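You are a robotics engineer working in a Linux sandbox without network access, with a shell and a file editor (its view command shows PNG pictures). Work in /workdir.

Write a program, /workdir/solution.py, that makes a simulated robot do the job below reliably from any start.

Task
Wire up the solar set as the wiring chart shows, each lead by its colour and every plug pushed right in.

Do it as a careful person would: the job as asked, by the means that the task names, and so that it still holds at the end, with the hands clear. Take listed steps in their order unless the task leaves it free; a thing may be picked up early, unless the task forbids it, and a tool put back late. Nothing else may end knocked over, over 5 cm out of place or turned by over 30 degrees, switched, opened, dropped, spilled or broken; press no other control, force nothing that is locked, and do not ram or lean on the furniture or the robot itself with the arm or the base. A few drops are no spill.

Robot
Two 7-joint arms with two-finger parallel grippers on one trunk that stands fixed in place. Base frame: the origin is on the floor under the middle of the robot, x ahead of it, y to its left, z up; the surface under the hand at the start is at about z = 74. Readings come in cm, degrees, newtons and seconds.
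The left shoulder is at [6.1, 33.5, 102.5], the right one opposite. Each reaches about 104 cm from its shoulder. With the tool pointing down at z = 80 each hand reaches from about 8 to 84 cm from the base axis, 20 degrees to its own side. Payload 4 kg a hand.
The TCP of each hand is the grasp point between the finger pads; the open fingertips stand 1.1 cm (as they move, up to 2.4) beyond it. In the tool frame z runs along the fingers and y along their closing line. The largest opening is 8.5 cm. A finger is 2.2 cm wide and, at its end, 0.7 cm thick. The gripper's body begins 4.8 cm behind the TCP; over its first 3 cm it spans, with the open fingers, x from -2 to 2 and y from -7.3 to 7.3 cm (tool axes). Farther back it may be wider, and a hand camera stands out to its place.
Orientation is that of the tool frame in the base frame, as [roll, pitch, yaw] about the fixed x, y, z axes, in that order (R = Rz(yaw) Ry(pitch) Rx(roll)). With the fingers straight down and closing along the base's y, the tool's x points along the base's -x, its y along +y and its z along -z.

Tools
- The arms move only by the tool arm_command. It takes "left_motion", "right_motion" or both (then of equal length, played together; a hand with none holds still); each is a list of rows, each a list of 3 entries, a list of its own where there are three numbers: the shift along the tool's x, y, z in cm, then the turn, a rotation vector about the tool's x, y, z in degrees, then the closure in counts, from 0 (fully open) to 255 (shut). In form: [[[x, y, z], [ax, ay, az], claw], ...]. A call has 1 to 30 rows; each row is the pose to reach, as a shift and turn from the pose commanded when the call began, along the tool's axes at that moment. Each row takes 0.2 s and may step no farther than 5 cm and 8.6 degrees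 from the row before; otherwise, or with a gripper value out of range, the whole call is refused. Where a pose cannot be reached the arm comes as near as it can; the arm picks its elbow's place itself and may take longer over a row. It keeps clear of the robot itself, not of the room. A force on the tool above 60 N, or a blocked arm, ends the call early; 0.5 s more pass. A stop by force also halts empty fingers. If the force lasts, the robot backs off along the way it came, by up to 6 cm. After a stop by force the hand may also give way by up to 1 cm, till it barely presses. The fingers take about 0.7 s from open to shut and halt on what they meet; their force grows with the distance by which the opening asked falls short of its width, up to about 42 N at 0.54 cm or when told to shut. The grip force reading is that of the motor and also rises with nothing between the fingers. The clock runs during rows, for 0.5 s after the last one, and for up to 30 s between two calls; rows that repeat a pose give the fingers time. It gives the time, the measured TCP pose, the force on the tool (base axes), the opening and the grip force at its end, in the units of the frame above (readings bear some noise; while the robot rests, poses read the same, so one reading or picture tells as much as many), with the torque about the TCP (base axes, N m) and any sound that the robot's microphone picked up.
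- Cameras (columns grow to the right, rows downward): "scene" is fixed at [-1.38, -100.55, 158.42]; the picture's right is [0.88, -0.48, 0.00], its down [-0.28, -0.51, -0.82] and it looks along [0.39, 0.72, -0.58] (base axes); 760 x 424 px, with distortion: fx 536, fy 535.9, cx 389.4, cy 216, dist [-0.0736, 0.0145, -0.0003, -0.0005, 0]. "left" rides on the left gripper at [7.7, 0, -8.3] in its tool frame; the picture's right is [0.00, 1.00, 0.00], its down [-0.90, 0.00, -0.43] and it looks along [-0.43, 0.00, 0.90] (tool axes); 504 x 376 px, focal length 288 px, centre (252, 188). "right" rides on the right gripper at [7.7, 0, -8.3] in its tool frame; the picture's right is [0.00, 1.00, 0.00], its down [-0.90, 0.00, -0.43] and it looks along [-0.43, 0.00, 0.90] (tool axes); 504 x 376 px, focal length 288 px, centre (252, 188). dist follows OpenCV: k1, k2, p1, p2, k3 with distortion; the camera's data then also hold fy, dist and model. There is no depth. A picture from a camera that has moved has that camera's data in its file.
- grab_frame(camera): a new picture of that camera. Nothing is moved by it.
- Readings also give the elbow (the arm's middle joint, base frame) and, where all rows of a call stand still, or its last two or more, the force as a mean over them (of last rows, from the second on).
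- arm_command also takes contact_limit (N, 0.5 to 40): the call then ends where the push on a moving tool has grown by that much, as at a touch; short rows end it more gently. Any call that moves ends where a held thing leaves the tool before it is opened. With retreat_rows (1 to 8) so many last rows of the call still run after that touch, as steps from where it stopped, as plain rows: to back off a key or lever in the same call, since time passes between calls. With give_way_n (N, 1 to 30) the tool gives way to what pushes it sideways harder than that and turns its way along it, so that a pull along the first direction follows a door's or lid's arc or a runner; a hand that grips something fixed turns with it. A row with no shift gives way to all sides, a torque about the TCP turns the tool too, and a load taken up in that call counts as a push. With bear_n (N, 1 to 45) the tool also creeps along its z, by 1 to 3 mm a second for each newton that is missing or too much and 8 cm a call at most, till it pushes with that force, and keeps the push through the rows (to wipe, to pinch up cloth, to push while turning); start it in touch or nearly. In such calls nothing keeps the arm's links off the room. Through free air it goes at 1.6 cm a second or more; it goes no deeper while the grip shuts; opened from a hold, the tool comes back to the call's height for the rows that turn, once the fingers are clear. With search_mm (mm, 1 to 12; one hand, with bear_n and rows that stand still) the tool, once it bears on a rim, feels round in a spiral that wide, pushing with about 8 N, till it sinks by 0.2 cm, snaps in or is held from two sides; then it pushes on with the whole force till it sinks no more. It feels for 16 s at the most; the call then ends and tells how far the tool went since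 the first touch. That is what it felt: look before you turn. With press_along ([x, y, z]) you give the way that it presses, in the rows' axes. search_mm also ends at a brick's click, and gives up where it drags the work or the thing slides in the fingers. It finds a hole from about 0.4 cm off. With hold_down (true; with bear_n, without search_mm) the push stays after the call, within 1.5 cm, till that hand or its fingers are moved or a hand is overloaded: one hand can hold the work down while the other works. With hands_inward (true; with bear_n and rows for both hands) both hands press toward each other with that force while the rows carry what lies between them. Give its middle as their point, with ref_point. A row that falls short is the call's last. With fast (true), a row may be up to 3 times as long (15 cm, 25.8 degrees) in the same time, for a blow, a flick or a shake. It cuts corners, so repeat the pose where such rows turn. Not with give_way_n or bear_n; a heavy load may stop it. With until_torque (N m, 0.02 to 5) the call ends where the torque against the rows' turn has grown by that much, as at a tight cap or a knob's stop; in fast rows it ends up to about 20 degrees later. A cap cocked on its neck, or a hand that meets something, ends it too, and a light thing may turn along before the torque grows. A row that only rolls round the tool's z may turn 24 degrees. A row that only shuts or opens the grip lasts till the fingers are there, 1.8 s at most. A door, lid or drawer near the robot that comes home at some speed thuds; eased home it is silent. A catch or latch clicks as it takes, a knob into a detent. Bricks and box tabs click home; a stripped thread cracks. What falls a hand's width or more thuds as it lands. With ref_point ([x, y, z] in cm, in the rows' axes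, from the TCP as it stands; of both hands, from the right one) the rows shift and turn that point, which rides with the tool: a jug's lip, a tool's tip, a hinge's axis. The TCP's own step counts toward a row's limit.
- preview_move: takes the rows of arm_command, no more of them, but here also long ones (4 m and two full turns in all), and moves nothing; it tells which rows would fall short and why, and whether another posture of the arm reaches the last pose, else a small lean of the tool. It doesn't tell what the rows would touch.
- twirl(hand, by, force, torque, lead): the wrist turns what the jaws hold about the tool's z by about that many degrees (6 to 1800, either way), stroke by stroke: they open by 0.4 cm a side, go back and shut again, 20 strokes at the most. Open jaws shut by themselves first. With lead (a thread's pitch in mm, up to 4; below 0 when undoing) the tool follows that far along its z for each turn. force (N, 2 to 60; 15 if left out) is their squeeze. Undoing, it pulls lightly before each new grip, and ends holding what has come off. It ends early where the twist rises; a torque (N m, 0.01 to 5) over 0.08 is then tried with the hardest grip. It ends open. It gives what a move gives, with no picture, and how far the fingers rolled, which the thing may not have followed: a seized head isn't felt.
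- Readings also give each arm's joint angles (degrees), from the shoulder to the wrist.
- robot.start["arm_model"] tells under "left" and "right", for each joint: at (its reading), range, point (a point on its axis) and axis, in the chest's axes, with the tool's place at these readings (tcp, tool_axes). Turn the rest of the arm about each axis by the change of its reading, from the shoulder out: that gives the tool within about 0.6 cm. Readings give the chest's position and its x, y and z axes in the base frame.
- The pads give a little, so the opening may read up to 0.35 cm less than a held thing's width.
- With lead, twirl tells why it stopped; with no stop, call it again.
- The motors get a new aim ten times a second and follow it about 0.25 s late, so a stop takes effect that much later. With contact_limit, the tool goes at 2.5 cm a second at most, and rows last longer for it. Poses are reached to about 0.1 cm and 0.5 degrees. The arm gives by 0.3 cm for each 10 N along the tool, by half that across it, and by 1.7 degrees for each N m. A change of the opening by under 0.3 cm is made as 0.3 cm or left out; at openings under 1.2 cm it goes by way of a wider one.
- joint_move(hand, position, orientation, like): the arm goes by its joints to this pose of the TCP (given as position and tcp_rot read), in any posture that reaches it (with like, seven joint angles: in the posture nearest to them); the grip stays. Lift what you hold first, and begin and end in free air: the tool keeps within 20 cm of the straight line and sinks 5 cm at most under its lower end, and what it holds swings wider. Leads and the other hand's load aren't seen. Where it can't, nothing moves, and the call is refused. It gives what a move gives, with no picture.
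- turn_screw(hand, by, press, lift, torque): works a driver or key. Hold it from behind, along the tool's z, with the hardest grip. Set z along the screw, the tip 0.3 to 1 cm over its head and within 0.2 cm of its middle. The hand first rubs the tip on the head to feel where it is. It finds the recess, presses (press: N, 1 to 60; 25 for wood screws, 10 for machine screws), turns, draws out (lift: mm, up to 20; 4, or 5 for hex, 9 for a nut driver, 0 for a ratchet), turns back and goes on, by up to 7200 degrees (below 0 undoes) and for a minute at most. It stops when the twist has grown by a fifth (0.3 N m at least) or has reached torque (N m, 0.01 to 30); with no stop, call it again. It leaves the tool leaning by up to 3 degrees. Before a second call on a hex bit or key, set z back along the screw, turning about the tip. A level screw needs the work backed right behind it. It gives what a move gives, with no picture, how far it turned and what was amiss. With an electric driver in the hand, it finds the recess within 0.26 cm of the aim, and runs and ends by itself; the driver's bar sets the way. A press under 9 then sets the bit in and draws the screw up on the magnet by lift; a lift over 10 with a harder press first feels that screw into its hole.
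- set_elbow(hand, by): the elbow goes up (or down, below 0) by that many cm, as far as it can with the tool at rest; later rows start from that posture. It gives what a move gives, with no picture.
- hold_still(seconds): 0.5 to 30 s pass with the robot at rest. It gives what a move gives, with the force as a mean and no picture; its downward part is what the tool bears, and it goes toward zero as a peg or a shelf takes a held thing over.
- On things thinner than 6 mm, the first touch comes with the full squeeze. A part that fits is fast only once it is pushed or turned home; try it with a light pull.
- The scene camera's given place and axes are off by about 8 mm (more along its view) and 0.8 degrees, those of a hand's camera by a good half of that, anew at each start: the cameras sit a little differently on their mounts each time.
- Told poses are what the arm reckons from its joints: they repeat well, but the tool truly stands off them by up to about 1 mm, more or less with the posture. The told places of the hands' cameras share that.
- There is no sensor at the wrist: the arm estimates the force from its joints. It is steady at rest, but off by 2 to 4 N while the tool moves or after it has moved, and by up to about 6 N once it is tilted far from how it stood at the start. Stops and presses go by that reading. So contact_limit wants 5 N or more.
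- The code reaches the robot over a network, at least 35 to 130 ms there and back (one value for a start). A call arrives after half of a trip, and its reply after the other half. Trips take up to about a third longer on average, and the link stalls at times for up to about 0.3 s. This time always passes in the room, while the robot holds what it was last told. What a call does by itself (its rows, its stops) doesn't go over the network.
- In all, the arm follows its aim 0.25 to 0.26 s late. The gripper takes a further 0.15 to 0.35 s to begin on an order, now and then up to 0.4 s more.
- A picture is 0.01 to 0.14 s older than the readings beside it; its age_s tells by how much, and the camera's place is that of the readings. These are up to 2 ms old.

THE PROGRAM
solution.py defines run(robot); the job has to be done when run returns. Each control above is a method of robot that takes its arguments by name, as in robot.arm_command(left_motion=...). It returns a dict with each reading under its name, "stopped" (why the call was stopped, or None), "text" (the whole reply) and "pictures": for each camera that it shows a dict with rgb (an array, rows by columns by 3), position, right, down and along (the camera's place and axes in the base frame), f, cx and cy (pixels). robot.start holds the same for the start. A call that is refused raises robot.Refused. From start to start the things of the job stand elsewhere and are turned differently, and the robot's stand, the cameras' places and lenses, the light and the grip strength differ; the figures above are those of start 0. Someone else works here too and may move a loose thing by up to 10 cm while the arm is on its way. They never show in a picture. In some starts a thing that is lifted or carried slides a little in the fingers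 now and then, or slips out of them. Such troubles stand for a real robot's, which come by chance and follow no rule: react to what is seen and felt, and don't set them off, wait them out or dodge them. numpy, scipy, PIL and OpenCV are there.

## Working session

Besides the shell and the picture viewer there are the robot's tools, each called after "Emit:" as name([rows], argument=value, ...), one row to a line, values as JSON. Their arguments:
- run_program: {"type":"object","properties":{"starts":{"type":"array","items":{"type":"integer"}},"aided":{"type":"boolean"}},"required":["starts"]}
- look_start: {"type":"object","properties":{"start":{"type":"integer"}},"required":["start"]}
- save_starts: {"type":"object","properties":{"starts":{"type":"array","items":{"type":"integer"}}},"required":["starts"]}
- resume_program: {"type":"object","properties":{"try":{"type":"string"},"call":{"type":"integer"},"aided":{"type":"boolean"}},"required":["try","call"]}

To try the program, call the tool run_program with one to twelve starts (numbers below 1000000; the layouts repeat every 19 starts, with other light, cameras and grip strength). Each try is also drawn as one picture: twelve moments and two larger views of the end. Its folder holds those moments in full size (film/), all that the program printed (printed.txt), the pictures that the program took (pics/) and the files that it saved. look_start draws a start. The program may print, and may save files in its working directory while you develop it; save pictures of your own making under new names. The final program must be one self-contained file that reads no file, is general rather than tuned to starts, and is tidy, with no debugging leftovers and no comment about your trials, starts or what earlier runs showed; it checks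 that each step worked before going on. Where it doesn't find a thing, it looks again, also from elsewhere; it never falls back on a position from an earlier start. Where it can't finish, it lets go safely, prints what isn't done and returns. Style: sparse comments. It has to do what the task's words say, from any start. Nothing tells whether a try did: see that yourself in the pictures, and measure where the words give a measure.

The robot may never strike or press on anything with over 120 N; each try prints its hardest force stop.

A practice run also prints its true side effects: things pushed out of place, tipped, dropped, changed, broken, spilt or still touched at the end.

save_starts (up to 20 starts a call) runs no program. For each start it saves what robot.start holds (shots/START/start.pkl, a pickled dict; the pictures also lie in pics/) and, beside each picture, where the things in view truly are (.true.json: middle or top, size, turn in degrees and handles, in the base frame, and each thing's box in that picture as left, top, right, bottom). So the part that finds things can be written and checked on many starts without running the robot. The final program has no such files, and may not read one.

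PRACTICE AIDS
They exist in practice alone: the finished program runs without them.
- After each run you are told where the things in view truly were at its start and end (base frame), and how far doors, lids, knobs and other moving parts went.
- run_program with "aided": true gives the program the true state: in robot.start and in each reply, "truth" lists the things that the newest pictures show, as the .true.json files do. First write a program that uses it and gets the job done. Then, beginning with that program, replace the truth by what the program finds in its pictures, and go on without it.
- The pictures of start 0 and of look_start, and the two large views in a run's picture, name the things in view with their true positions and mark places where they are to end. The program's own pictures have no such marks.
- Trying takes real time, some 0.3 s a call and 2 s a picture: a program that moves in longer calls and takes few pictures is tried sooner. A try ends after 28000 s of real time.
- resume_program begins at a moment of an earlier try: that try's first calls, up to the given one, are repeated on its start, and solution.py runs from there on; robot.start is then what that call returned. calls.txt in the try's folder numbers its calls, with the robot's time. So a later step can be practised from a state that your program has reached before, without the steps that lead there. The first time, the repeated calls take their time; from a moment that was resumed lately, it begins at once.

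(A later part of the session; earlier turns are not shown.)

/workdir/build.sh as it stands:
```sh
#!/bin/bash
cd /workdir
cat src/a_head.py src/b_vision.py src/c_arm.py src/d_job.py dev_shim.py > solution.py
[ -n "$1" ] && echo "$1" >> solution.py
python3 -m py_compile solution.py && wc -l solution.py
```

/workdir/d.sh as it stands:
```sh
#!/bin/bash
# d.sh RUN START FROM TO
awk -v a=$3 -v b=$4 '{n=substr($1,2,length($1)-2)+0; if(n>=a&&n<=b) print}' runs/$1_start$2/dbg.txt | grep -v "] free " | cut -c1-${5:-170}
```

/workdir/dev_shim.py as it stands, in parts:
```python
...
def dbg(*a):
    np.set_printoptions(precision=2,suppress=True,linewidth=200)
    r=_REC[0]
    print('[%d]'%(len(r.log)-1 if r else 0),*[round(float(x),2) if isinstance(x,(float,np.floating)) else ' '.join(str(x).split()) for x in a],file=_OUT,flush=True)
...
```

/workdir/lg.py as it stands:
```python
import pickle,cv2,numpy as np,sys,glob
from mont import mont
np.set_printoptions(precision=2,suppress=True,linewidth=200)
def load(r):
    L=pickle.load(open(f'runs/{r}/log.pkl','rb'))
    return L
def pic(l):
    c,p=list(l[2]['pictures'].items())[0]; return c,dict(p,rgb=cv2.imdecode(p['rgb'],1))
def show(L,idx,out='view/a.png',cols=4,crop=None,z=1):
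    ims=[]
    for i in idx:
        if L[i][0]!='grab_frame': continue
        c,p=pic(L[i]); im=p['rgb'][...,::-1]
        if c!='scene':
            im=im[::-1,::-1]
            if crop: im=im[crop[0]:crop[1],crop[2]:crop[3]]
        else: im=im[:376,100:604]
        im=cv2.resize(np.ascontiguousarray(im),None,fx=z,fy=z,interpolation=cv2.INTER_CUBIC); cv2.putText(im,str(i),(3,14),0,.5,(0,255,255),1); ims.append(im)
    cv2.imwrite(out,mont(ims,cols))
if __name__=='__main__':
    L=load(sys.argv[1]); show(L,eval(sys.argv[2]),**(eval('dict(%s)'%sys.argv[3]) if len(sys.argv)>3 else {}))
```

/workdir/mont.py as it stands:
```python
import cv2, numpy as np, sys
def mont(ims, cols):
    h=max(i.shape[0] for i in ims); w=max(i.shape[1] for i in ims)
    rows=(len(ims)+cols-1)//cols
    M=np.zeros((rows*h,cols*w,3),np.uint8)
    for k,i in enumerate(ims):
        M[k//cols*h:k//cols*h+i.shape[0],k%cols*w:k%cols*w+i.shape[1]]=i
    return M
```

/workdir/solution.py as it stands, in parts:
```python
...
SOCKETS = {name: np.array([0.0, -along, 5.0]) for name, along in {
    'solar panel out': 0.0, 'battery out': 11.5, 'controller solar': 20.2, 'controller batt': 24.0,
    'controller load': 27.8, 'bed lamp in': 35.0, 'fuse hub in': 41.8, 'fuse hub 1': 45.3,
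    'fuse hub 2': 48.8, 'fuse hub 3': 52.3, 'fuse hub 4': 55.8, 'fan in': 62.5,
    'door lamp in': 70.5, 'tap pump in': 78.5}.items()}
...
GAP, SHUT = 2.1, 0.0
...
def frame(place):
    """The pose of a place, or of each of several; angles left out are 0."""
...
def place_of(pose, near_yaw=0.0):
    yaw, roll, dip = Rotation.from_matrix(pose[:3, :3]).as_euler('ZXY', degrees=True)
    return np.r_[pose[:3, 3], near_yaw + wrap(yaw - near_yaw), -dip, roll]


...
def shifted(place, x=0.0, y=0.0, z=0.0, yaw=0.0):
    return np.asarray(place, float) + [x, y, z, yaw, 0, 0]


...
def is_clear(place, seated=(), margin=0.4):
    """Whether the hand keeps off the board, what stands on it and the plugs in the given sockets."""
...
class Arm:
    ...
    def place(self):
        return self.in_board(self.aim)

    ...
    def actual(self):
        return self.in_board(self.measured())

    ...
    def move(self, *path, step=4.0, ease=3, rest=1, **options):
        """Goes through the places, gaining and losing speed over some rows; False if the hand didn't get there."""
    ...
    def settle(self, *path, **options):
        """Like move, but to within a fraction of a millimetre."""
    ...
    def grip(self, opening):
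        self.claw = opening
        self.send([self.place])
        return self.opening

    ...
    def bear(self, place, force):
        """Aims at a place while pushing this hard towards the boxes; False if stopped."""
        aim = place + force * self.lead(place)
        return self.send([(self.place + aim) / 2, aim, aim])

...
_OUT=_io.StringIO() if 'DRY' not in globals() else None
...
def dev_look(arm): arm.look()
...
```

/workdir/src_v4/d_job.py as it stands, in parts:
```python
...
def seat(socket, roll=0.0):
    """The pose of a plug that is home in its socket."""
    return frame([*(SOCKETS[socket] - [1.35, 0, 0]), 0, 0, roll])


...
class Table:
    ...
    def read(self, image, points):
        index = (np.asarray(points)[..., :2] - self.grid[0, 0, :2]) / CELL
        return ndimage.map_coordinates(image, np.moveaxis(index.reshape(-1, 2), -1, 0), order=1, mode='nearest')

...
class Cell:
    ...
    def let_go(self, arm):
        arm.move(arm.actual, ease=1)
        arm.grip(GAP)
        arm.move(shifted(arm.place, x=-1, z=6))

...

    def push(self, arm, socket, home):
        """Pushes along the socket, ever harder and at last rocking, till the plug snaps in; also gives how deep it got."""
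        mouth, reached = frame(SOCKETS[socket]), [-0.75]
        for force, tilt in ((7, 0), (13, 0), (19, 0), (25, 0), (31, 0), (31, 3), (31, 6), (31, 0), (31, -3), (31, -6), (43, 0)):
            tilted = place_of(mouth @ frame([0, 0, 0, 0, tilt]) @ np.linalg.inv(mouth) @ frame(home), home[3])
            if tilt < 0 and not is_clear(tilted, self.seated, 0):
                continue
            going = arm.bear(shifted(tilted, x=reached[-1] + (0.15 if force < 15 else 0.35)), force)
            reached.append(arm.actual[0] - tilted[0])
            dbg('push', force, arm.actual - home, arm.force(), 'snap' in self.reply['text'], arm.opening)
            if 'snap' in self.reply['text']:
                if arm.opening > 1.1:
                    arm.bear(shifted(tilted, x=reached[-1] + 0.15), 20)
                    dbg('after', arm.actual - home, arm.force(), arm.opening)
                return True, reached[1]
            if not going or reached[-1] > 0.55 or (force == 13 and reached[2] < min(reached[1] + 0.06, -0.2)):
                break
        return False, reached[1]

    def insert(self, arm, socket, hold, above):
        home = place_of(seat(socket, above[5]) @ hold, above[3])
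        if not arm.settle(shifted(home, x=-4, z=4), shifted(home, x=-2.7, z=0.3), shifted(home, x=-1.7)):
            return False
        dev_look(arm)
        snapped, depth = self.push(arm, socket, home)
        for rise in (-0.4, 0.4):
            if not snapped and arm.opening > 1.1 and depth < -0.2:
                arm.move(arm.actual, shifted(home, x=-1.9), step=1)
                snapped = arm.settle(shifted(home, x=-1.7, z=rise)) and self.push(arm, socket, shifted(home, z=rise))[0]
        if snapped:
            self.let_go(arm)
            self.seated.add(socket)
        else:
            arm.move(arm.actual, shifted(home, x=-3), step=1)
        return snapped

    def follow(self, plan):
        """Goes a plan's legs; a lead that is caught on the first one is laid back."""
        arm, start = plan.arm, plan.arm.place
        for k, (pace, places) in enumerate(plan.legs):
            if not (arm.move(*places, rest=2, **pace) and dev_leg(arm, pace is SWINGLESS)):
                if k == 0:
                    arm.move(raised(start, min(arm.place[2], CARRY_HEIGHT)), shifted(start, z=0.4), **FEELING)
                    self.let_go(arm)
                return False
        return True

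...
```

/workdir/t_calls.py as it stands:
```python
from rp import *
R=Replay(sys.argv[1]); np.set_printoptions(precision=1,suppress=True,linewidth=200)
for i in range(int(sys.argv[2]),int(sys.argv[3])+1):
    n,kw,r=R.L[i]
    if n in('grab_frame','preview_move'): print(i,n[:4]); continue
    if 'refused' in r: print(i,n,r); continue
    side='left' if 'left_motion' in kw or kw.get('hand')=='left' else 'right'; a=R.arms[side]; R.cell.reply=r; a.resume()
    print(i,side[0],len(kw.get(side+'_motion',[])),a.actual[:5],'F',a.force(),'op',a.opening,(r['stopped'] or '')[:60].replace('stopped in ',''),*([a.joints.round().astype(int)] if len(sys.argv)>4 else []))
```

```bash
cd /workdir; export OMP_NUM_THREADS=1; ./d.sh 014 9 208 233 130; echo; ./d.sh 014 10 92 118 130; echo;  ./d.sh 014 11 36 62 130; echo; ./d.sh 014 16 292 318 130; echo;  ./d.sh 014 9 408 436 130
```

```text
[209] plan 25.88 left [-21. -28. 85. 0.] [-18. -16.8] [ -8. -49. 0. 0.] fuse hub 2
[213] hover [-21.26 -28.03 0.6 85.94 -0. 0. ] 0.77 0.0
[216] gripped 1.2 29.0 [-0.43 -0.04 -0.26 -0.02 12. -0.2 ] [ 0.3 -1.2 1.6]
[221] top [-12.5 -12.8 50. -0.01 44.99 0. ] [0.4 0.7 0.4]
[222] carried True 1.2 [0.5 0.5 0.1] 387.0
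[225] push 7 [-0.68 -0.01 0.03 -0.21 -0.09 0.2 ] [-8. 0.69 -1.2 ] False 1.2
[226] push 13 [-0.57 0.01 0.04 -0.25 0.11 0. ] [-12.8 0.69 -2.4 ] False 1.2
[227] push 19 [-0.19 0.01 0.23 -0.33 -0.29 0.1 ] [-18.8 0.49 0.3 ] False 1.2
[228] push 25 [ 0.72 0.01 0.32 -0.1 0.61 -0.19] [-18.1 -0.91 1.1 ] False 1.16
[232] STOPPED stopped in row 6 (left hand): the held thing left the tool; the commanded pose is now the measured one
[232] TROUBLE the plug did not go home

[93] hover [ -8.22 -35.44 0.6 101.22 -0. 0. ] 0.76 0.09
[97] gripped 1.19 26.3 [-0.33 -0. -0.32 0.26 12.23 0.14] [-0.8 0.7 -0.1]
[102] top [-18.5 -12.3 49.98 -0. 45. 0.01] [ 0.1 0. -0.3]
[103] carried True 1.19 [-0.9 0.9 -0.4] 189.5
[107] push 7 [-0.59 -0.02 0.06 0.14 -0.07 -0.08] [-8.3 2.3 0.51] False 1.19
[108] push 13 [-0.43 0.02 0.01 0.11 -0.37 0.22] [-13.6 2.01 -0.59] False 1.19
[109] push 19 [-0.08 -0. 0.1 -0.04 -0.37 0.02] [-19.9 2.91 -0.38] False 1.19
[110] push 25 [ 0.61 0.01 0.26 -0.01 -0.07 0.12] [-22.9 1.81 0.22] False 1.19
[113] push 7 [ 0.01 0.17 0.18 0.02 0.63 -0.17] [-2.9 0.6 -0.6] False 1.19
[114] push 13 [ 0.04 -0.04 0.21 -0.04 -0.37 0.02] [-15.1 2.81 1.11] False 1.16
[115] push 19 [ 0.21 -0.13 0.26 -0.21 -0.57 0.12] [-22.2 3.41 1.12] False 1.16
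[116] push 25 [ 0.63 0.46 0.28 0.29 -0.07 0.61] [-28.19 9.22 3.42] False 0.0
[117] STOPPED stopped in row 7 (left hand): the held thing left the tool; the commanded pose is now the measured one
[117] TROUBLE the plug did not go home

[37] hover [-7.7 -0.47 0.6 82.99 -0. 0. ] 0.79 0.0
[41] gripped 1.2 27.1 [-0.39 -0.07 -0.28 0.44 11.92 -0.16] [ 0. -0.2 2.9]
[46] top [ -6.5 -24. 50.01 0. 45.01 0.01] [0.6 0.5 0.3]
[47] carried True 1.2 [1.2 0.1 1.4] 87.0
[51] push 7 [-0.63 -0.02 0.04 0.33 -0.15 -0.18] [-6.8 0.69 0.3 ] False 1.2
[52] push 13 [-0.5 0.02 0.03 0.21 -0.15 0.22] [-11.6 1.09 0.11] False 1.2
[53] push 19 [-0.23 0.02 0.1 0.17 0.05 0.02] [-20. 0.38 1.81] False 1.2
[54] push 25 [ 0.34 0.03 0.25 -0.19 0.25 -0.27] [-20.1 1.98 1.71] False 1.2
[55] push 31 [ 0.63 -0. 0.34 -0.03 -0.35 0.02] [-31.2 1.66 3.22] False 1.16
[58] push 7 [-0.24 -0.02 0.22 0.02 0.65 -0.17] [-0.7 -0. 1.5] False 1.16
[59] push 13 [ 0.12 0.03 0.18 0.2 0.35 -0.27] [-10. 1.29 3.91] False 1.16
[60] STOPPED stopped in row 3 (left hand): the held thing left the tool; the commanded pose is now the measured one
[60] push 19 [ 0.67 -0.23 0.09 -0.03 0.25 0.02] [1. 2.4 0.1] False 0.0
[61] TROUBLE the plug did not go home

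[296] hover [-14.38 -38.36 0.6 -82.75 -0. 0. ] 0.83 0.0
[299] gripped 1.19 29.3 [-0.39 -0.04 -0.28 0.05 12.18 0.24] [-3.2 0.19 1.7 ]
[302] carried True 1.19 [-1.41 1.79 2.3 ] 530.3
[306] push 7 [-0.6 0.04 0.06 -0.08 0.08 0.04] [-9. -0.43 0.51] False 1.19
[307] push 13 [-0.44 -0.04 0.03 -0.31 -0.02 -0.06] [-13.4 -0.15 -0.39] False 1.19
[308] push 19 [-0.3 -0.03 0.03 -0.71 -0.32 -0.06] [-20.8 -0.68 -0.38] False 1.19
[309] push 25 [ 0.32 -0.03 0.27 -0.65 0.08 -0.26] [-20.4 0.12 2.02] False 1.19
[310] push 31 [ 0.72 -0.04 0.37 -0.61 0.28 -0.06] [-28.11 2.29 3.62] False 1.16
[313] push 7 [-0.21 0.02 0.18 -0.35 0.68 -0.25] [-1.81 1.69 -1.4 ] False 1.16
[314] push 13 [ 0.14 0.05 0.23 -0.45 0.28 -0.25] [-9.71 2.56 1.01] False 1.16
[315] push 19 [ 0.32 -0.02 0.16 -0.45 -0.32 -0.25] [-22.31 2.32 2.12] False 1.16
[316] push 25 [ 0.7 -0. 0.24 -0.77 0.28 0.14] [-23.01 2.52 -1.08] False 0.0
[317] STOPPED stopped in row 5 (left hand): the held thing left the tool; the commanded pose is now the measured one
[317] TROUBLE the plug did not go home

[408] plan 8.37 left [-16. -13. 84. 0.] [ -1.73 -27.8 ] [ -8. -28. 0. 0.] controller load
[412] hover [-16.35 -12.55 0.6 83.5 -0. 0. ] 0.77 0.0
[416] gripped 1.2 28.7 [-0.45 0.03 -0.22 0.54 12. -0.12] [-1.1 -0.3 1.4]
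[418] carried True 1.2 [-0.7 -0.9 -0.6] 723.4
[421] push 7 [-0.86 -0.03 0.07 0.04 -0.28 -0.1 ] [-11.2 0.39 1.5 ] False 1.2
[422] push 13 [-0.8 -0.05 0.08 0.28 0.02 -0.39] [-14.1 0.79 -0.1 ] False 1.2
[426] push 7 [-1.19 0.03 -0.13 -0.2 -0.78 0.2 ] [-15.4 1.88 2.29] False 1.2
[427] push 13 [-1.17 0.02 -0.07 -0.2 -0.18 0.2 ] [-13.5 1.69 -0.1 ] False 1.2
[430] push 7 [-0.84 -0.02 -0. -0.24 -0.58 0. ] [-8.8 1.59 -0.1 ] False 1.2
[431] push 13 [-0.77 -0.02 0.03 -0.34 -0.58 0. ] [-12.5 2.49 0.3 ] False 1.2
[432] push 19 [-0.61 -0.03 0.11 -0.4 -0.48 0.2 ] [-20. 2.88 1.79] False 1.2
[433] push 25 [-0.05 -0.06 0.33 0.14 -0.08 -0.1 ] [-20.2 3.28 0.29] False 1.2
[434] push 31 [ 0.75 -0.12 0.51 -0.01 0.22 -0.29] [-24.4 2.68 2.49] False 0.0
[435] STOPPED stopped in row 6 (left hand): the held thing left the tool; the commanded pose is now the measured one
[435] TROUBLE the plug did not go home
```

```bash
cd /workdir; cat rp.py; cat t_see.py; cat t_ins.py; cat t_hand.py | head -50
```

```text
from lg import *
import re,time
DRY=1
exec(''.join(open(f'src/{n}.py').read() for n in ('a_head','b_vision','c_arm','d_job')))
def dbg(*a): print(*[round(float(x),2) if isinstance(x,(float,np.floating)) else x for x in a])
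BGR={'yellow':(0,255,255),'red':(0,0,255),'blue':(255,80,0),'orange':(0,140,255),'green':(0,200,0),'white':(255,255,255),'black':(160,0,160)}
def labels(v):
    P=v.paint(); S=np.array([P[c] for c in CHART]); k=S.argmax(0); m=np.minimum(S.max(0),1)
    im=(np.array([BGR[c] for c in CHART])[k]*m[...,None]).astype(np.uint8); im[v.free==0]=(60,60,60)
    return im
class O: pass
def nums(s): return [np.array(x.split(),float) for x in re.findall(r'\[([-\d.e+ ]+)\]',s)]
class Replay:
    def __init__(s,r):
        s.L=load(r); s.name=r; s.dbg=[]
        for l in open(f'runs/{r}/dbg.txt'):
            m=re.match(r'\[(\d+)\] (\w+) ?(.*)',l)
            if m: s.dbg.append((int(m[1]),m[2],m[3]))
        st=dict(s.L[0][2]); st['pictures']={c:dict(p,rgb=cv2.imdecode(p['rgb'],1)) for c,p in st['pictures'].items()}
        ro=O(); ro.start=st; s.cell=Cell(ro); s.arms={a.side:a for a in s.cell.arms}
        s.coarse=frame(nums([r for i,k,r in s.dbg if k=='board'][0])[0]+[0,0,74,0])
        for a in s.cell.arms:
            a.site=a.board=s.coarse; View(a,st['pictures'][a.side]).paint()
        for i,k,r in s.dbg:
            if k=='calibrated':
                a=s.arms[r.split()[0]]; n=nums(r); a.site=a.board=frame(n[1]); a.camera_error=n[2]; a.joint_error=n[3] if len(n)>3 else np.zeros(7)
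    def view(s,i):
        c,p=pic(s.L[i]); j=i
        while 'left_opening' not in s.L[j][2]: j-=1
        s.cell.reply=s.L[j][2]; return View(s.arms[c],p)
    def grabs(s,a,b): return [i for i in range(a,min(b,len(s.L))) if s.L[i][0]=='grab_frame']
    def colour(s,i): return [r.split()[0] for j,k,r in s.dbg if k=='find' and j<=i][-1]
    def truth(s,i,colour,arm):
        return [(apply(np.linalg.inv(arm.board),x['centre']),x.get('tilt_deg',x.get('tilt'))) for x in s.L[i][2].get('truth',[]) if x['name']==colour+' plug']
def outline(v,pose,im,col=(255,255,0),parts=None):
    t=np.radians(np.arange(0,360,15))
    for part in parts or (BODY,TAIL,PIN):
        pts=np.concatenate([np.c_[np.full(24,x),r*np.cos(t),r*np.sin(t)] for x,r in part])
        cv2.polylines(im,[cv2.convexHull((v.project(apply(pose,pts))*16).astype(np.int32))],True,col,1,cv2.LINE_AA,4)
from rp import *
# usage: run:call ... shows picture + labels for last grab at or before call
ims=[]
for a in sys.argv[1:]:
    r,i=a.split(':'); r=r if '_' in r else RUN+'_start'+r; RUN=r.split('_')[0]; R=Replay(r); g=R.grabs(0,int(i)+1)[-1]; v=R.view(g); col=R.colour(g+1)
    im=v.rgb[...,::-1].copy(); lab=labels(v); P=find_plugs(v,col)
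    for p,o in P: outline(v,p,lab)
    print(a,g,col,[np.r_[place_of(p)[[0,1,3]].round(1),round(o,2)].tolist() for p,o in P],'true',[c.round(1).tolist() for c,t in R.truth(g,col,v.arm)])
    for x in (im,lab):
        x=np.ascontiguousarray(x[::-1,::-1][60:]); cv2.putText(x,f'{r[-2:]}:{g}',(3,14),0,.5,(0,255,255),1); ims.append(x)
cv2.imwrite('view/a.png',mont(ims,4))
from rp import *
# usage: t_ins.py bad|all RUN starts...
for k in sys.argv[3:]:
    R=Replay(sys.argv[2]+'_start'+k); D=R.dbg
    for n,(i,kk,t) in enumerate(D):
        if kk!='gripped': continue
        seg=list(itertools.takewhile(lambda x:x[1] not in('find','inspect'),D[n+1:])); P=[x for x in seg if x[1]=='push']
        if not P: continue
        ok='True' in P[-1][2]; tries=sum(x[2].startswith('7 ') for x in P)
        if sys.argv[1]=='bad' and ok and tries==1: continue
        col=R.colour(i); hv=[x for x in D[:n] if x[1]=='hover'][-1]; fr=[x for x in D[:n] if x[1]=='free'][-1]; p=nums(hv[2])[0]; f=nums(fr[2])[0]
        side=[x for x in D[:n] if x[1]=='plan'][-1][2].split()[1]; arm=R.arms[side]; g=R.grabs(0,hv[0]+1)[-1]; v=R.view(g); arm.board=arm.board_at(v.joints)
        T=sorted(R.truth(g,col,arm),key=lambda c:np.linalg.norm(c[0]-p[:3])); e=''
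        if T and np.linalg.norm(T[0][0]-p[:3])<1.5: e=(frame([0,0,0,p[3]])[:3,:3].T@(p[:3]-T[0][0])).round(2),T[0][1]
        h=nums(t); print(f'{k}:{i} {col[:3]} z{p[2]:.2f}/{f[2]:.2f} p{p[4]:.0f}/{f[4]:.0f} ov,h {" ".join(hv[2].split()[-2:])} err{e} op{t.split()[0]} hold{h[0][[0,2]]} Fz{h[1][2]:.0f} ->',
              ' '.join(('| ' if x[2].startswith('7 ') else '')+'%.2f'%nums(x[2])[0][0] for x in P),'op',P[-1][2].split()[-1],'OK' if ok else '')
from rp import *
ims=[]
for a in sys.argv[2:]:
    k,i=a.split(':'); R=Replay(sys.argv[1]+'_start'+k); D=R.dbg; i=int(i)
    gr=[x for x in D if x[1]=='gripped' and x[0]>=i][0]; P=[x for x in D if x[1]=='push' and x[0]>=i][0]
    g=R.grabs(0,P[0])[-1]; v=R.view(g); hold=nums(gr[2])[0]*[1,0,1,0,1,0]
    plug=v.hand@np.linalg.inv(frame(hold)); c=v.project(plug[:3,3]).astype(int); z=3
    im=cv2.resize(v.rgb[c[1]-55:c[1]+65,c[0]-32:c[0]+32,::-1],None,fx=z,fy=z,interpolation=cv2.INTER_CUBIC)
    t=np.radians(np.arange(0,360,15))
    for part in (BODY,TAIL,PIN):
        pts=np.concatenate([np.c_[np.full(24,x),r*np.cos(t),r*np.sin(t)] for x,r in part]); q=(v.project(apply(plug,pts))-c+[32,55]+.5)*z-.5
        cv2.polylines(im,[cv2.convexHull((q*16).astype(np.int32))],True,(255,255,0),1,cv2.LINE_AA,4)
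    im=np.ascontiguousarray(im[::-1,::-1]); cv2.putText(im,a,(3,14),0,.5,(0,255,255),1); ims.append(im)
cv2.imwrite('view/a.png',mont(ims,9))
```

```bash
cd /workdir; cat > t_snap.py <<'E'
import re,sys,glob,collections,numpy as np
for run in sys.argv[1:]:
  for d in sorted(glob.glob(f'runs/{run}_start*'),key=lambda s:int(s.split('start')[1])):
    try: L=open(d+'/dbg.txt').read().split('\n')
    except: continue
    out=[];G=[];side='';prev=None
    for l in L:
        m=re.match(r'\[(\d+)\] (\w+) ?(.*)',l)
        if not m: continue
        if m[2]=='plan': side=m[3].split()[1][0]
        if m[2]=='gripped' and float(m[3].split()[0])>1: G.append(float(m[3].split()[1]))
        if m[2]=='push':
            n=[np.array(x.split(),float) for x in re.findall(r'\[([-\d.e+ ]+)\]',m[3])]
            if 'True' in m[3]: out.append(f'{side}{m[3].split()[0]}({n[0][0]:.1f})')
            elif n[0][0]>.55: out.append(f'{side}X')
    print(d[5:],'grip %.0f'%np.median(G or [0]),' '.join(out))
E
python3 t_snap.py 013 014; ls runs | cut -d_ -f1 | uniq -c | tr '\n' ' '
```

```text
013_start0 grip 42 l19(0.2) l25(0.2) r19(-0.0) r19(0.1) r25(0.1) r19(0.1) r19(0.0) l19(0.0) r19(0.0) r19(-0.2) r25(0.1) r19(0.1) r25(0.1) r25(0.0)
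013_start2 grip 34 l19(0.0) l19(0.1) l25(0.1) r19(0.2) l25(0.1) l19(0.2) r19(0.1) r19(-0.0) r19(0.1) r19(0.1) r19(0.1) r19(0.2) r19(0.1)
013_start3 grip 28 r19(0.1) r19(0.2) r19(0.1) r19(0.1) r19(0.1) r19(0.1) r19(0.2) r19(-0.1) r19(0.1) r19(0.2) r19(0.1) r25(0.2) r19(0.2) r25(0.1)
013_start6 grip 43 l19(0.2) l13(0.0) l13(-0.1) r19(0.1) l19(0.1) l19(0.1) l19(0.1) l25(0.1) l25(0.0) l19(0.1) r19(0.0) r19(-0.0) l25(0.2) r19(0.1)
013_start8 grip 37 l19(0.1) l25(0.2) r19(0.2) r19(0.2) r19(0.2) r19(0.2) r19(0.1) r19(0.2) r25(0.4) r19(0.0) r25(0.1) r19(0.2) r19(0.1) r19(-0.1)
013_start12 grip 31 l19(0.1) l19(0.1) r19(0.1) r19(0.1) l19(0.1) l19(0.1) l19(0.1) l25(0.1) r19(0.1) r25(0.1) r19(0.1) r19(0.1) l13(-0.0)
013_start13 grip 32 l31(0.1) r25(0.1) r19(0.2) l19(-0.0) l19(0.1) r19(0.0) r19(0.1) r25(-0.1) l19(0.1) r25(0.1) r13(0.0) r19(-0.1) r19(0.1) l19(0.2)
013_start14 grip 43 l19(0.1) l19(0.1) r19(0.1) r25(0.1) l19(0.1) l25(0.1) r25(0.2) r19(0.2) r19(0.1) r19(-0.0) r19(0.0) r19(0.1) r19(0.1) r13(-0.0)
013_start15 grip 26 l19(0.1) l19(0.1) r19(0.1) r19(0.2) l19(-0.0) l19(0.1) r19(0.1) r19(-0.0) r19(-0.1) r19(0.1) r19(0.1) r19(0.1) r19(0.0) l19(0.1)
013_start16 grip 30 l19(0.1) l25(0.2) r19(0.1) r19(0.2) l19(-0.0) l25(0.1) l19(0.2) l19(0.1) r25(0.8) r19(0.1) r31(0.7) lX l25(0.2) r25(0.6)
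013_start17 grip 32 l25(0.2) l19(0.1) r19(0.1) r25(0.2) l19(0.1) r19(0.1) r19(0.2) r19(0.1) r13(-0.2) r19(0.2) r19(0.1) r19(0.3) r19(0.2) l19(0.1)
013_start18 grip 38 l19(0.1) r25(0.2) r19(0.1) r19(0.0) l25(0.2) r19(-0.0) r25(0.1) l19(0.1) r19(-0.0) r19(-0.0) r19(0.1) r19(0.1) r25(0.2) r19(0.1)
014_start0 grip 42 l19(0.1) l25(0.0) l13(-0.0) r19(0.1) r19(0.2) l19(-0.1) l19(0.1) r19(0.1) r19(0.2) r19(0.1) r25(0.1) r25(0.1) r25(0.1) r19(0.3) r19(0.1) r19(-0.0)
014_start1 grip 36 l25(0.1) l19(0.1) r19(0.1) r13(-0.2) r19(0.2) l19(0.1) l19(-0.0) r19(0.1) r19(0.1) r19(0.1) r19(0.1) r19(0.2) r19(0.1) r19(0.7) r19(0.2)
014_start2 grip 34 l19(-0.0) l19(0.1) r19(-0.0) r25(0.3) l19(0.1) l19(0.1) r19(0.2) r19(0.1) r19(0.1) r19(-0.1) r19(0.2) r19(0.2) r19(0.1) r25(0.2)
014_start3 grip 28 r19(0.1) r19(-0.0) r19(0.1) r19(0.1) r25(0.2) r25(0.1) r19(0.1) r19(0.1) r19(0.2) r19(0.0) r19(-0.2) r19(0.1) r19(0.1) r19(0.1) r25(0.1)
014_start4 grip 44 l19(0.1) l19(0.1) r19(0.1) r19(0.1) r25(0.1) r19(0.0) r19(-0.1) l13(-0.0) r19(0.0) r13(-0.2) r19(0.0) r19(-0.0) r19(-0.0) r19(0.0)
014_start5 grip 43 l25(0.1) l19(0.1) r19(0.1) r19(0.1) l19(0.1) l19(0.1) r13(-0.1) r19(0.1) r19(0.0) r19(-0.1) r19(0.1) r19(0.1) r19(0.0) r19(0.2)
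014_start7 grip 37 l19(0.1) l19(0.1) l25(0.1) r19(0.1) l19(0.1) l19(0.1) l19(0.1) l19(-0.1) r19(0.1) r19(-0.1) r19(-0.0) r19(0.1) r19(0.1) l19(0.1) r19(0.3) r19(-0.1)
014_start9 grip 29 l25(0.6) l19(0.1) l13(-0.2) l19(0.2) l25(0.3) l31(0.6) lX l19(0.1) l19(0.0) l25(0.1) l31(0.2) lX l25(0.1) r19(0.1) r25(0.1) l19(0.1) l19(0.1)
014_start10 grip 27 l19(0.1) l25(0.2) lX lX l19(0.1) r31(0.2) l19(0.1) l19(0.1) r19(0.2) r19(0.1) r19(-0.0) r13(-0.2) r19(0.2) r19(0.1) r19(0.1) r19(0.2)
014_start11 grip 27 lX lX l25(0.1) l25(0.4) l19(0.2) l19(0.2) l19(0.1) l19(0.1) l19(0.2) l13(-0.2) l19(0.1) l31(0.4) r19(0.1) r19(0.1) l25(0.2) l19(0.2)
014_start12 grip 31 l19(0.1) l19(0.1) r19(0.1) r19(0.1) l13(0.0) l19(0.1) l19(-0.0) r19(0.2) r19(0.1) r25(0.0) r25(0.2) r19(0.1) l19(0.1) l25(0.2)
014_start16 grip 30 l19(0.1) l25(0.2) l19(-0.0) r19(0.1) l19(0.1) lX lX l19(0.1) l25(0.0) l19(0.2) l19(0.0) r19(0.1) r13(-0.3) r25(0.2) r19(0.2) l19(0.0) l25(-0.0)
      8 011      12 012      12 013      12 014 
```

```bash
cd /workdir; ls runs/014_start9; ls -la runs/014_start9/log.pkl; sed -n '1,6p;224,232p' runs/014_start9/calls.txt | cut -c1-160; cat lg.py; python3 t_calls.py 014_start9 222 240
```

```text
calls.txt
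dbg.txt
film
film.png
log.pkl
pics
printed.txt
solution.py
-rw-r--r-- 1 agent agent 37680276 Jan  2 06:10 runs/014_start9/log.pkl
1 2.3 s arm_command
2 2.4 s grab_frame
3 2.8 s preview_move
4 6.0 s arm_command
5 6.0 s preview_move
6 8.4 s arm_command
224 389.5 s grab_frame
225 390.6 s arm_command
226 391.8 s arm_command
227 392.9 s arm_command
228 394.1 s arm_command
229 396.3 s arm_command
230 397.9 s arm_command
231 399.2 s arm_command
232 401.3 s arm_command
import pickle,cv2,numpy as np,sys,glob
from mont import mont
np.set_printoptions(precision=2,suppress=True,linewidth=200)
def load(r):
    L=pickle.load(open(f'runs/{r}/log.pkl','rb'))
    return L
def pic(l):
    c,p=list(l[2]['pictures'].items())[0]; return c,dict(p,rgb=cv2.imdecode(p['rgb'],1))
def show(L,idx,out='view/a.png',cols=4,crop=None,z=1):
    ims=[]
    for i in idx:
        if L[i][0]!='grab_frame': continue
        c,p=pic(L[i]); im=p['rgb'][...,::-1]
        if c!='scene':
            im=im[::-1,::-1]
            if crop: im=im[crop[0]:crop[1],crop[2]:crop[3]]
        else: im=im[:376,100:604]
        im=cv2.resize(np.ascontiguousarray(im),None,fx=z,fy=z,interpolation=cv2.INTER_CUBIC); cv2.putText(im,str(i),(3,14),0,.5,(0,255,255),1); ims.append(im)
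    cv2.imwrite(out,mont(ims,cols))
if __name__=='__main__':
    L=load(sys.argv[1]); show(L,eval(sys.argv[2]),**(eval('dict(%s)'%sys.argv[3]) if len(sys.argv)>3 else {}))
222 l 26 [ -8.  -48.8   9.6   0.3  12.3] F [0.5 0.5 0.1] op 1.2 
223 l 9 [ -3.5 -48.7   4.8   0.2  12.2] F [ 0.9  0.4 -0.8] op 1.2 
224 grab
225 l 3 [ -2.5 -48.8   4.8  -0.2  11.9] F [-8.   0.7 -1.2] op 1.2 
226 l 3 [ -2.4 -48.8   4.8  -0.3  12.1] F [-12.8   0.7  -2.4] op 1.2 
227 l 3 [ -2.  -48.8   5.   -0.3  11.7] F [-18.8   0.5   0.3] op 1.2 
228 l 3 [ -1.1 -48.8   5.1  -0.1  12.6] F [-18.1  -0.9   1.1] op 1.16 
229 l 8 [ -3.4 -48.8   5.1   0.3  12.3] F [3.1 1.3 5. ] op 0.0 
230 l 5 [ -3.5 -48.8   4.9   0.2  12.1] F [-3.2  2.8 10.5] op 0.0 
231 l 4 [ -3.5 -48.8   4.8   0.1  12.4] F [-3.4  3.1 15.3] op 0.0 
232 l 6 [ -4.6 -48.8   4.2  -0.2  11.9] F [-1.1  0.9  0.5] op 0.0 row 6 (left hand): the held thing left the tool; 
233 l 2 [ -4.6 -48.8   4.2  -0.2  12. ] F [-1.2  0.8  0.8] op 0.0 
234 l 1 [ -4.6 -48.8   4.1  -0.2  12. ] F [-0.1  0.1  0.3] op 2.08 
235 l 5 [ -5.6 -48.7  10.2  -0.2  12. ] F [-1.3  0.8  0.3] op 2.08 
236 prev
237 l 10 [-17.3 -48.8  28.    0.1   0.1] F [-0.1 -1.5 -2.2] op 2.08 
238 grab
239 prev
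240 l 7 [-17.3 -39.   27.9   0.1   0.1] F [-0.2 -0.9 -0.1] op 2.08 
```

```bash
cd /workdir; python3 - <<'E'
p='src/d_job.py'; s=open(p).read()
a=s.index('    def push(self'); b=s.index('    def follow(self')
s=s[:a]+'''    def push(self, arm, socket, home):
        """Pushes along the socket, ever harder and at last rocking; True once the plug snaps in."""
        mouth, reached = frame(SOCKETS[socket]), [-0.75]
        for force, tilt in ((7, 0), (13, 0), (19, 0), (25, 0), (31, 0), (31, 3), (31, 6), (31, 0), (31, -3), (31, -6), (43, 0)):
            tilted = place_of(mouth @ frame([0, 0, 0, 0, tilt]) @ np.linalg.inv(mouth) @ frame(home), home[3])
            if tilt < 0 and not is_clear(tilted, self.seated, 0):
                continue
            going = arm.bear(shifted(tilted, x=reached[-1] + (0.15 if force < 15 else 0.35)), force)
            reached.append(arm.actual[0] - tilted[0])
            dbg('push', force, arm.actual - home, arm.force(), 'snap' in self.reply['text'], arm.opening)
            if 'snap' in self.reply['text']:
                if arm.opening > 1.1:
                    arm.bear(shifted(tilted, x=reached[-1] + 0.15), 20)
                    dbg('after', arm.actual - home, arm.force(), arm.opening)
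                return True
            if going and force > 15 and reached[-1] > max(0.15, reached[2] + 0.5):
                return self.shove(arm, socket, home[5])
            if not going or reached[-1] > 0.55 or (force == 13 and reached[2] < min(reached[1] + 0.06, -0.2)):
                break
        return False

    def shove(self, arm, socket, roll):
        """Takes a plug that is half in and slides in the fingers by its neck, and pushes it from behind."""
        neck = place_of(seat(socket, roll) @ frame([-2.45, 0, -0.45, 0, 6]), arm.place[3])
        arm.move(arm.actual, ease=1)
        arm.grip(GAP)
        dev_look(arm)
        if arm.settle(shifted(neck, x=-0.9)) and 0.2 < arm.grip(SHUT) < 1.1:
            dev_look(arm)
            for force in (10, 20, 27, 34, 41):
                going = arm.bear(shifted(neck, x=arm.actual[0] - neck[0] + 0.3), force)
                dbg('shove', force, arm.actual - neck, arm.force(), 'snap' in self.reply['text'], arm.opening)
                if 'snap' in self.reply['text']:
                    return True
                if not going or arm.actual[0] > neck[0] + 0.8:
                    break
        dbg('noshove', arm.opening)
        return False

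    def insert(self, arm, socket, hold, above):
        home = place_of(seat(socket, above[5]) @ hold, above[3])
        if not arm.settle(shifted(home, x=-4, z=4), shifted(home, x=-2.7, z=0.3), shifted(home, x=-1.7)):
            return False
        dev_look(arm)
        snapped = self.push(arm, socket, home)
        for rise in (-0.4, 0.4):
            if not snapped and arm.opening > 1.1 and arm.actual[0] < home[0] + 0.55:
                arm.move(arm.actual, shifted(home, x=-1.9), step=1)
                snapped = arm.settle(shifted(home, x=-1.7, z=rise)) and self.push(arm, socket, shifted(home, z=rise))
        if snapped:
            self.let_go(arm)
            self.seated.add(socket)
        else:
            arm.move(arm.actual, shifted(arm.actual, x=-3), step=1)
        return snapped

'''+s[b:]
open(p,'w').write(s)
open('dev_resume.py','w').write('''

class _Done(BaseException): pass
class _Replay:
    def __init__(s, robot, name, n, more):
        s.r=robot; s.Refused=robot.Refused; s.n=n; s.i=0; s.more=more
        s.L=_pickle.load(open('/workdir/runs/%s/log.pkl'%name,'rb')); s.start=s.unpack(s.L[0][2])
    def unpack(s, r): return dict(r,pictures={c:dict(p,rgb=cv2.imdecode(p['rgb'],1)) for c,p in r.get('pictures',{}).items()})
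    def __getattr__(s, name):
        def call(**kw):
            s.i+=1
            if s.i>s.n+s.more: raise _Done()
            if s.i>s.n: return getattr(s.r,name)(**kw)
            n,_,r=s.L[s.i]
            assert n==name,(s.i,n,name)
            if 'refused' in r: raise s.Refused(r['refused'])
            return s.unpack(r)
        return call
_run2=run
def run(robot):
    for name,n,more in RESUME:
        L=_pickle.load(open('/workdir/runs/%s/log.pkl'%name,'rb'))
        if np.allclose(L[n][2]['left_position']+L[n][2]['right_position'],list(robot.start['left_position'])+list(robot.start['right_position']),atol=0.15): break
    else: return print('no match')
    try: _run2(_Replay(robot,name,n,more))
    except _Done: pass
    print('\\n'.join(l[:150] for l in _OUT.getvalue().split('\\n') if l and int(l[1:l.index(']')])>=n and ' free ' not in l))
''')
E
./build.sh; cat dev_resume.py >> solution.py; echo "RESUME=[('014_start9',227,22),('014_start10',109,22),('014_start11',53,22),('014_start16',308,22),('014_start9',432,22)]" >> solution.py; python3 -m py_compile solution.py
```

```text
1337 solution.py
```

Emit:
resume_program(try="014_start11", call=53, aided=true)

```text
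start 11: the program ran to its end; ended at 144 s after 22 calls; force stops 0; side effects: none; picture: runs/015_start11/film.png
truly, at the start (base frame, cm): yellow lead middle [54.7, 32.5, 74.3]; yellow plug middle [54.2, 45.4, 74.6], turned -1.0 degrees; yellow plug middle [58.4, 44.9, 74.6], turned 163.0 degrees; red lead middle [46.4, -3.9, 74.3]; red plug middle [44.6, 8.9, 74.6], turned -9.0 degrees; red plug middle [48.7, 8.0, 74.6], turned 85.0 degrees; black lead middle [57.0, -29.1, 74.2]; black plug middle [53.4, -16.9, 74.6], turned -175.0 degrees; black plug middle [57.5, -16.0, 74.6], turned 19.0 degrees; white lead middle [43.0, 10.6, 74.3]; white plug middle [38.0, 22.6, 74.6], turned 168.0 degrees; white plug middle [42.1, 23.6, 74.6], turned 36.0 degrees; blue lead middle [34.9, 35.6, 74.2]; blue plug middle [39.7, 47.6, 74.6], turned -31.0 degrees; blue plug middle [43.3, 45.5, 74.6], turned -31.0 degrees; orange lead middle [52.9, 6.0, 74.2]
truly, at the end (base frame, cm): yellow lead middle [45.2, 40.4, 75.6]; yellow plug middle [60.6, 46.0, 79.0], turned 43.0 degrees; yellow plug middle [50.3, 25.0, 74.6], turned 37.0 degrees; red lead middle [46.4, -3.9, 74.3]; red plug middle [44.6, 8.9, 74.6], turned -9.0 degrees; red plug middle [48.7, 8.0, 74.6], turned 85.0 degrees; black lead middle [57.0, -29.1, 74.2]; black plug middle [53.4, -16.9, 74.6], turned -175.0 degrees; black plug middle [57.5, -16.0, 74.6], turned 19.0 degrees; white lead middle [43.0, 10.6, 74.3]; white plug middle [38.0, 22.6, 74.6], turned 168.0 degrees; white plug middle [42.1, 23.6, 74.6], turned 36.0 degrees; blue lead middle [34.9, 35.6, 74.2]; blue plug middle [39.7, 47.6, 74.6], turned -30.0 degrees; blue plug middle [43.3, 45.4, 74.6], turned -30.0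 degrees; orange lead middle [52.9, 6.0, 74.2]
wall 51 s, cpu 5 s
[53] push 19 [-0.23 0.02 0.1 0.17 0.05 0.02] [-20. 0.38 1.81] False 1.2
[54] push 25 [ 0.4 0.02 0.31 -0.17 0.35 -0.17] [-18.5 1.18 1.51] False 1.16
[61] shove 10 [-0.93 0.01 -0.05 0.05 -0.53 -0.18] [-15.1 -1.12 0.71] False 0.64
[62] shove 20 [-0.51 -0.04 0.01 0.18 -0.03 0.12] [-16.6 0.68 -0.09] True 0.64
[68] find yellow -20.0 [-11.7 -20.9 -52.7 0.78]
[68] PLUG
[73] plan 30.73 left [-12. -21. 307. 0.] [ -1.73 -20.2 ] [ -8. -20. 0. 0.] controller solar
[75] unwound left [-11.9 -7.9 7.3 103.1 1.1 85. 153.8]
```

```bash
cd /workdir; export OMP_NUM_THREADS=1; grep calibrated runs/015_start11/dbg.txt | cut -c1-140; python3 t_calls.py 015_start11 53 66; python3 lg.py 015_start11 "[50,57,60]" "crop=(100,376,130,380),z=1.6,cols=3"
```

```text
[27] calibrated left 7 7 108 [0.04 0.1 0.18] [61.93 45.95 74.03 -0.07] [ 0.62 0.18 0.06 0.61 0.21 0.44 -0.07] [-0. -0.02 0.04 -0. 0.02 0. 0.
53 l 3 [-2.   0.   4.8  0.2 12. ] F [-20.    0.4   1.8] op 1.2 
54 l 3 [-1.3  0.   5.  -0.2 12.3] F [-18.5   1.2   1.5] op 1.16 
55 l 2 [-1.3  0.   5.  -0.  12.5] F [ 3.2 -1.4 -0.3] op 1.16 
56 l 1 [-1.4  0.   5.  -0.  12.5] F [0.7 0.4 0.6] op 2.16 
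57 grab
58 l 6 [-4.7  0.   4.6  0.2  6.1] F [ 1.2 -0.8 -0. ] op 2.16 
59 l 1 [-4.7  0.   4.6  0.2  6.1] F [ 1.4 -0.8 -0. ] op 0.64 
60 grab
61 l 3 [-4.7  0.   4.5  0.1  5.5] F [-15.1  -1.1   0.7] op 0.64 
62 l 3 [-4.3 -0.   4.6  0.2  6. ] F [-16.6   0.7  -0.1] op 0.64 
63 l 2 [-4.3 -0.   4.6  0.6  5.9] F [1.5 1.  1.5] op 0.64 
64 l 1 [-4.3 -0.   4.6  0.6  5.9] F [2.1 1.  1.1] op 2.08 
65 l 5 [-5.4  0.  10.6  0.6  6. ] F [0.4 0.5 0.2] op 2.08 
66 prev
```

View /workdir/view/a.png

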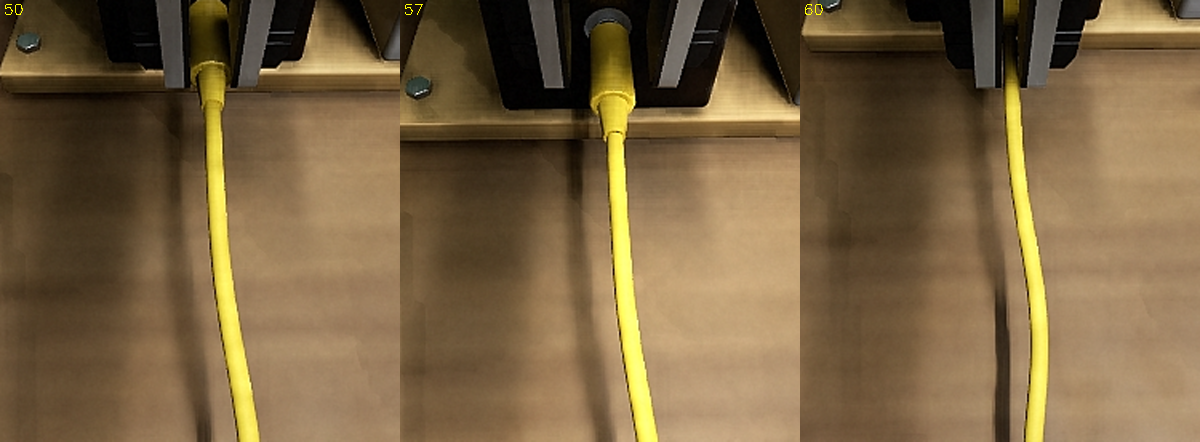

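```bash
cd /workdir; cat > t_top.py <<'E'
from lg import *
import re
for d in sorted(glob.glob('runs/014_start*'))+sorted(glob.glob('runs/013_start*')):
    L=load(d[5:]); side=None
    for l in open(d+'/dbg.txt'):
        m=re.match(r'\[(\d+)\] (\w+) ?(.*)',l)
        if not m: continue
        if m[2]=='plan': side=m[3].split()[1]
        if m[2]=='top': J=np.array(L[int(m[1])-1][2][side+'_joint angles']); top=int(m[1])
        if m[2]=='carried' and 'top' in dir() and top and int(m[1])-top<4:
            K=np.array(L[int(m[1])][2][side+'_joint angles'])
            if J[1]<3: print(d[5:],top,side,J.round().astype(int),K.round().astype(int),m[3][:5])
            top=0
E
python3 t_top.py
```

```text
014_start0 41 left [ 60 -28  42  97  32  61 162] [ 39  34  16  99  -6  37 158] True 
014_start0 94 left [ 12 -16 -15  97  17  59 149] [ 37  56 -30  59  38  66 112] True 
014_start0 226 right [ -92   -9 -120   79   16   58  146] [-121  -54 -151   63  -30   52  150] True 
014_start0 333 right [  5 -15   0  97   4  54 174] [ 26  39 -14  91  23  44 127] True 
014_start0 585 right [  19   -9   57   89  -22   62 -136] [  26   31   27  111  -44   36 -150] True 
014_start0 702 right [  10   -6   51   88  -27   63 -132] [  18   30   23  111  -42   36 -147] True 
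014_start0 959 right [  3 -18  -4  98   5  55 172] [ 30  44 -20  80  29  51 119] True 
014_start1 221 left [ 23 -11  19  94   7  52 175] [ 30  46   6  74   2  49 152] True 
014_start1 279 right [-29  -8 -32  90  -1  52 175] [ 13  52 -35  70  40  59 126] True 
014_start1 334 right [-34  -3 -48  86  10  52 162] [ 19  59 -42  59  48  67 120] True 
014_start10 48 left [ 34 -26  20 102  21  59 164] [ 41  32   6 102   8  36 138] True 
014_start10 102 left [ 37 -14 -19  95  34  74 121] [ 46  57 -25  55  33  68 109] True 
014_start10 138 left [ 22 -16 -28  95  28  70 126] [ 42  58 -35  56  43  70 104] True 
014_start10 260 left [ 33 -26  18 101  20  59 164] [ 41  35   1  97  11  40 131] True 
014_start10 318 right [ 23 -26  10 103  15  59 166] [ 34   7   4 104  12  52 143] False
014_start10 340 right [ 23 -26   9 102  16  60 164] [ 32  30  -2 106  13  34 136] True 
014_start10 595 right [  9 -12 -35  92  26  66 130] [-30  28 -32 118  29  29 157] True 
014_start11 46 left [107 -17  61  89  48  67 131] [117 -56 104 107  66  59 143] True 
014_start11 90 left [  96   -7  148   78  -33   69 -122] [ 173  -17  175  112   -1   33 -176] False
014_start11 117 left [  97   -8  139   78  -28   64 -131] [ 173  -15  176  108   -2   38 -175] False
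014_start11 145 left [-103    2 -137   86   29   59  140] [-57  51 -68 105  61  54 146] True 
014_start11 416 left [ 20 -17  15  98   9  54 174] [ 36  38   1  92  10  41 138] True 
014_start11 479 right [ 12 -16   8  98   6  53 176] [ 30  37  -4  94  14  40 137] True 
014_start12 41 left [-104  -11 -117   78    3   54  162] [-172   -9 -175   96    2   45  176] False
014_start12 150 right [ 56  -8  52  88  10  52 176] [ 52  47  30  76 -19  51 158] True 
014_start12 317 right [ -2  -1 -46  85  32  64 130] [ 28  62 -44  55  46  60 112] True 
014_start12 394 right [ 20 -10  16  92   6  52 176] [ 32  40   2  85   6  44 146] True 
014_start16 66 left [-103   -9 -148   76   28   65  130] [-172  -14 -175  109    1   38  175] False
014_start16 94 left [ -87  -13 -123   75   19   63  136] [-172  -14 -175  108    1   38  176] False
014_start16 211 left [ -2  -2 -37  86  27  59 138] [ 28  53 -37  70  44  62 108] True 
014_start16 343 left [-101  -33 -134   46    7   76  136] [-166  -29 -172  108   -4   31  175] True 
014_start16 408 left [ 20  -2 -25  86  33  65 128] [ 36  54 -27  63  35  63 114] True 
014_start16 490 right [ 46 -11  -1  94  34  67 128] [ 43  47  -5  73  16  53 126] True 
014_start16 542 right [ 42 -21  36  97  17  56 174] [ 28  32   9 104  -1  34 160] True 
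014_start2 41 left [ 57 -12  49  91  16  52 170] [ 44  42  23  85 -13  45 160] True 
014_start2 178 left [ 26 -13  22  95   8  52 175] [ 37  43   6  79   3  48 145] True 
014_start2 474 right [  96  -13  145   72  -28   70 -125] [ 172  -27  175  102    0   35 -176] False
014_start3 86 right [-22 -20 -19  99  24  67 135] [ -8  49 -31  76  39  59 103] True 
014_start3 141 right [-10 -32  19 104  23  63 163] [ -7  27  12 113   1  30 151] True 
014_start3 217 right [-26 -20 -28  97  24  70 130] [ -3  60 -41  55  49  73 101] True 
014_start3 279 right [-28 -28  -5 103  14  62 156] [-18  35 -21 100  31  41 114] True 
014_start5 122 right [ 55 -15  50  92  14  53 176] [175 -56 123  79  59  64 119] True 
014_start5 181 left [-110  -40 -108   43  -24   74  157] [-171  -39 -175   88   -2   40  175] True 
014_start5 248 right [ 37 -10  33  92   9  52 175] [ 41  51  16  64  -8  56 152] True 
014_start5 328 right [  3  -2 -24  86  22  56 147] [ 22  55 -28  62  26  52 130] True 
014_start7 41 left [ 47 -18  42  95  16  54 174] [ 23  36   5  94   2  39 159] True 
014_start7 94 left [  3  -4 -15  87  14  53 158] [ 34  55 -21  59  29  63 123] True 
014_start7 237 left [-12  -2 -48  86  27  60 137] [ 30  63 -45  50  51  73 114] True 
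014_start7 358 right [-32 -11 -44  90   3  54 165] [ 23  59 -47  62  52  69 111] True 
014_start7 413 right [-27 -12 -35  92   1  53 170] [ 24  58 -43  61  49  68 113] True 
014_start7 566 left [ -93   -3 -141   82   33   67  126] [-129  -59 -160   52  -35   48  152] True 
014_start9 286 left [ 44 -22  11 100  30  64 144] [ 46  38   2  90  11  44 128] True 
014_start9 389 left [ 33 -25  17 101  21  60 162] [ 39  33   0 100  12  38 132] True 
014_start9 526 right [ 33 -25  16 101  20  59 161] [ 38  32   2 103  10  36 136] True 
013_start0 199 right [ -17   -6   20   90  -27   60 -137] [  33   32   24  108  -39   34 -164] True 
013_start0 521 right [  94    2  141   86  -36   66 -127] [ 176  -30  169  110  -12   28 -176] True 
013_start12 118 right [ 22  -2  18  86   4  51 175] [ 41  45   8  76   1  50 144] True 
013_start12 351 right [ 44  -7  40  90   8  51 176] [ 43  42  22  85 -12  45 160] True 
013_start12 403 left [ -98  -22 -107   70  -10   59  163] [-122  -58 -137   58  -45   60  161] True 
013_start13 351 right [-100  -45  -85   47  -42   79  162] [-147  -45 -154   80  -20   48  176] True 
013_start14 244 left [ 57 -14  52  91  16  52 174] [ 41  41  19  86 -10  44 159] True 
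013_start14 382 right [-105  -35 -115   48  -13   71  152] [-153  -37 -162   95  -12   38  175] True 
013_start14 442 right [-13  -8 -26  90   8  53 164] [ 23  52 -32  70  39  59 118] True 
013_start14 593 right [ 84 -23  75  85  28  56 172] [153 -47 122 100  57  52 126] True 
013_start15 267 left [-109  -34 -118   49  -13   69  155] [-170  -39 -175   88   -3   41  176] True 
013_start16 60 left [-104  -10 -144   75   25   64  134] [-172  -13 -175  107    2   40  175] False
013_start16 217 right [ 45 -22  32  98  23  57 165] [ 42  36  19  98  -9  38 159] True 
013_start16 497 right [-102  -37 -130   39    2   80  137] [-128  -40 -146   93  -23   43  169] True 
013_start16 694 left [-107   -4 -145   81   28   62  135] [-125  -55 -161   63  -33   42  151] True 
013_start16 729 left [ 29   1 -19  83  36  66 126] [ 36  57 -29  62  27  40 113] True 
013_start17 622 right [ 70 -23  62  90  26  56 173] [154 -46 123 100  56  51 126] True 
013_start2 95 left [ 39  -7  36  89   7  51 176] [ 43  42  21  85 -12  45 160] True 
013_start3 270 right [ 14 -35  25 102  39  71 147] [ -2  28  18 113  -6  30 157] True 
013_start3 489 right [ 15 -34  30 101  39  69 151] [ 13  34  25 102 -11  38 150] True 
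013_start3 669 right [  2 -25  36  98  24  58 168] [-12  24  16 118  -6  27 166] True 
013_start6 411 left [-110   -1 -122   84   10   52  165] [-135  -51 -144   70  -28   56  171] True 
013_start6 473 right [ 78  -6  74  86   9  51 175] [175 -66 106  76  74  76 112] True 
013_start8 59 left [-104  -30 -127   52    0   70  145] [-170  -34 -174   99   -3   36  176] True 
013_start8 214 right [ 46  -3  12  88  28  59 139] [-40  42 -42  96  38  43 163] True 
013_start8 271 right [-32  -8 -46  89   7  53 162] [ 22  60 -48  63  49  58 110] True 
013_start8 547 right [ -18   -9  -14   92   -6   52 -175] [ -25   38   -3   92   -5   40 -154] True 
013_start8 772 right [ 42 -14  38  94  12  52 175] [ 46  44  21  79 -11  48 155] True 
```

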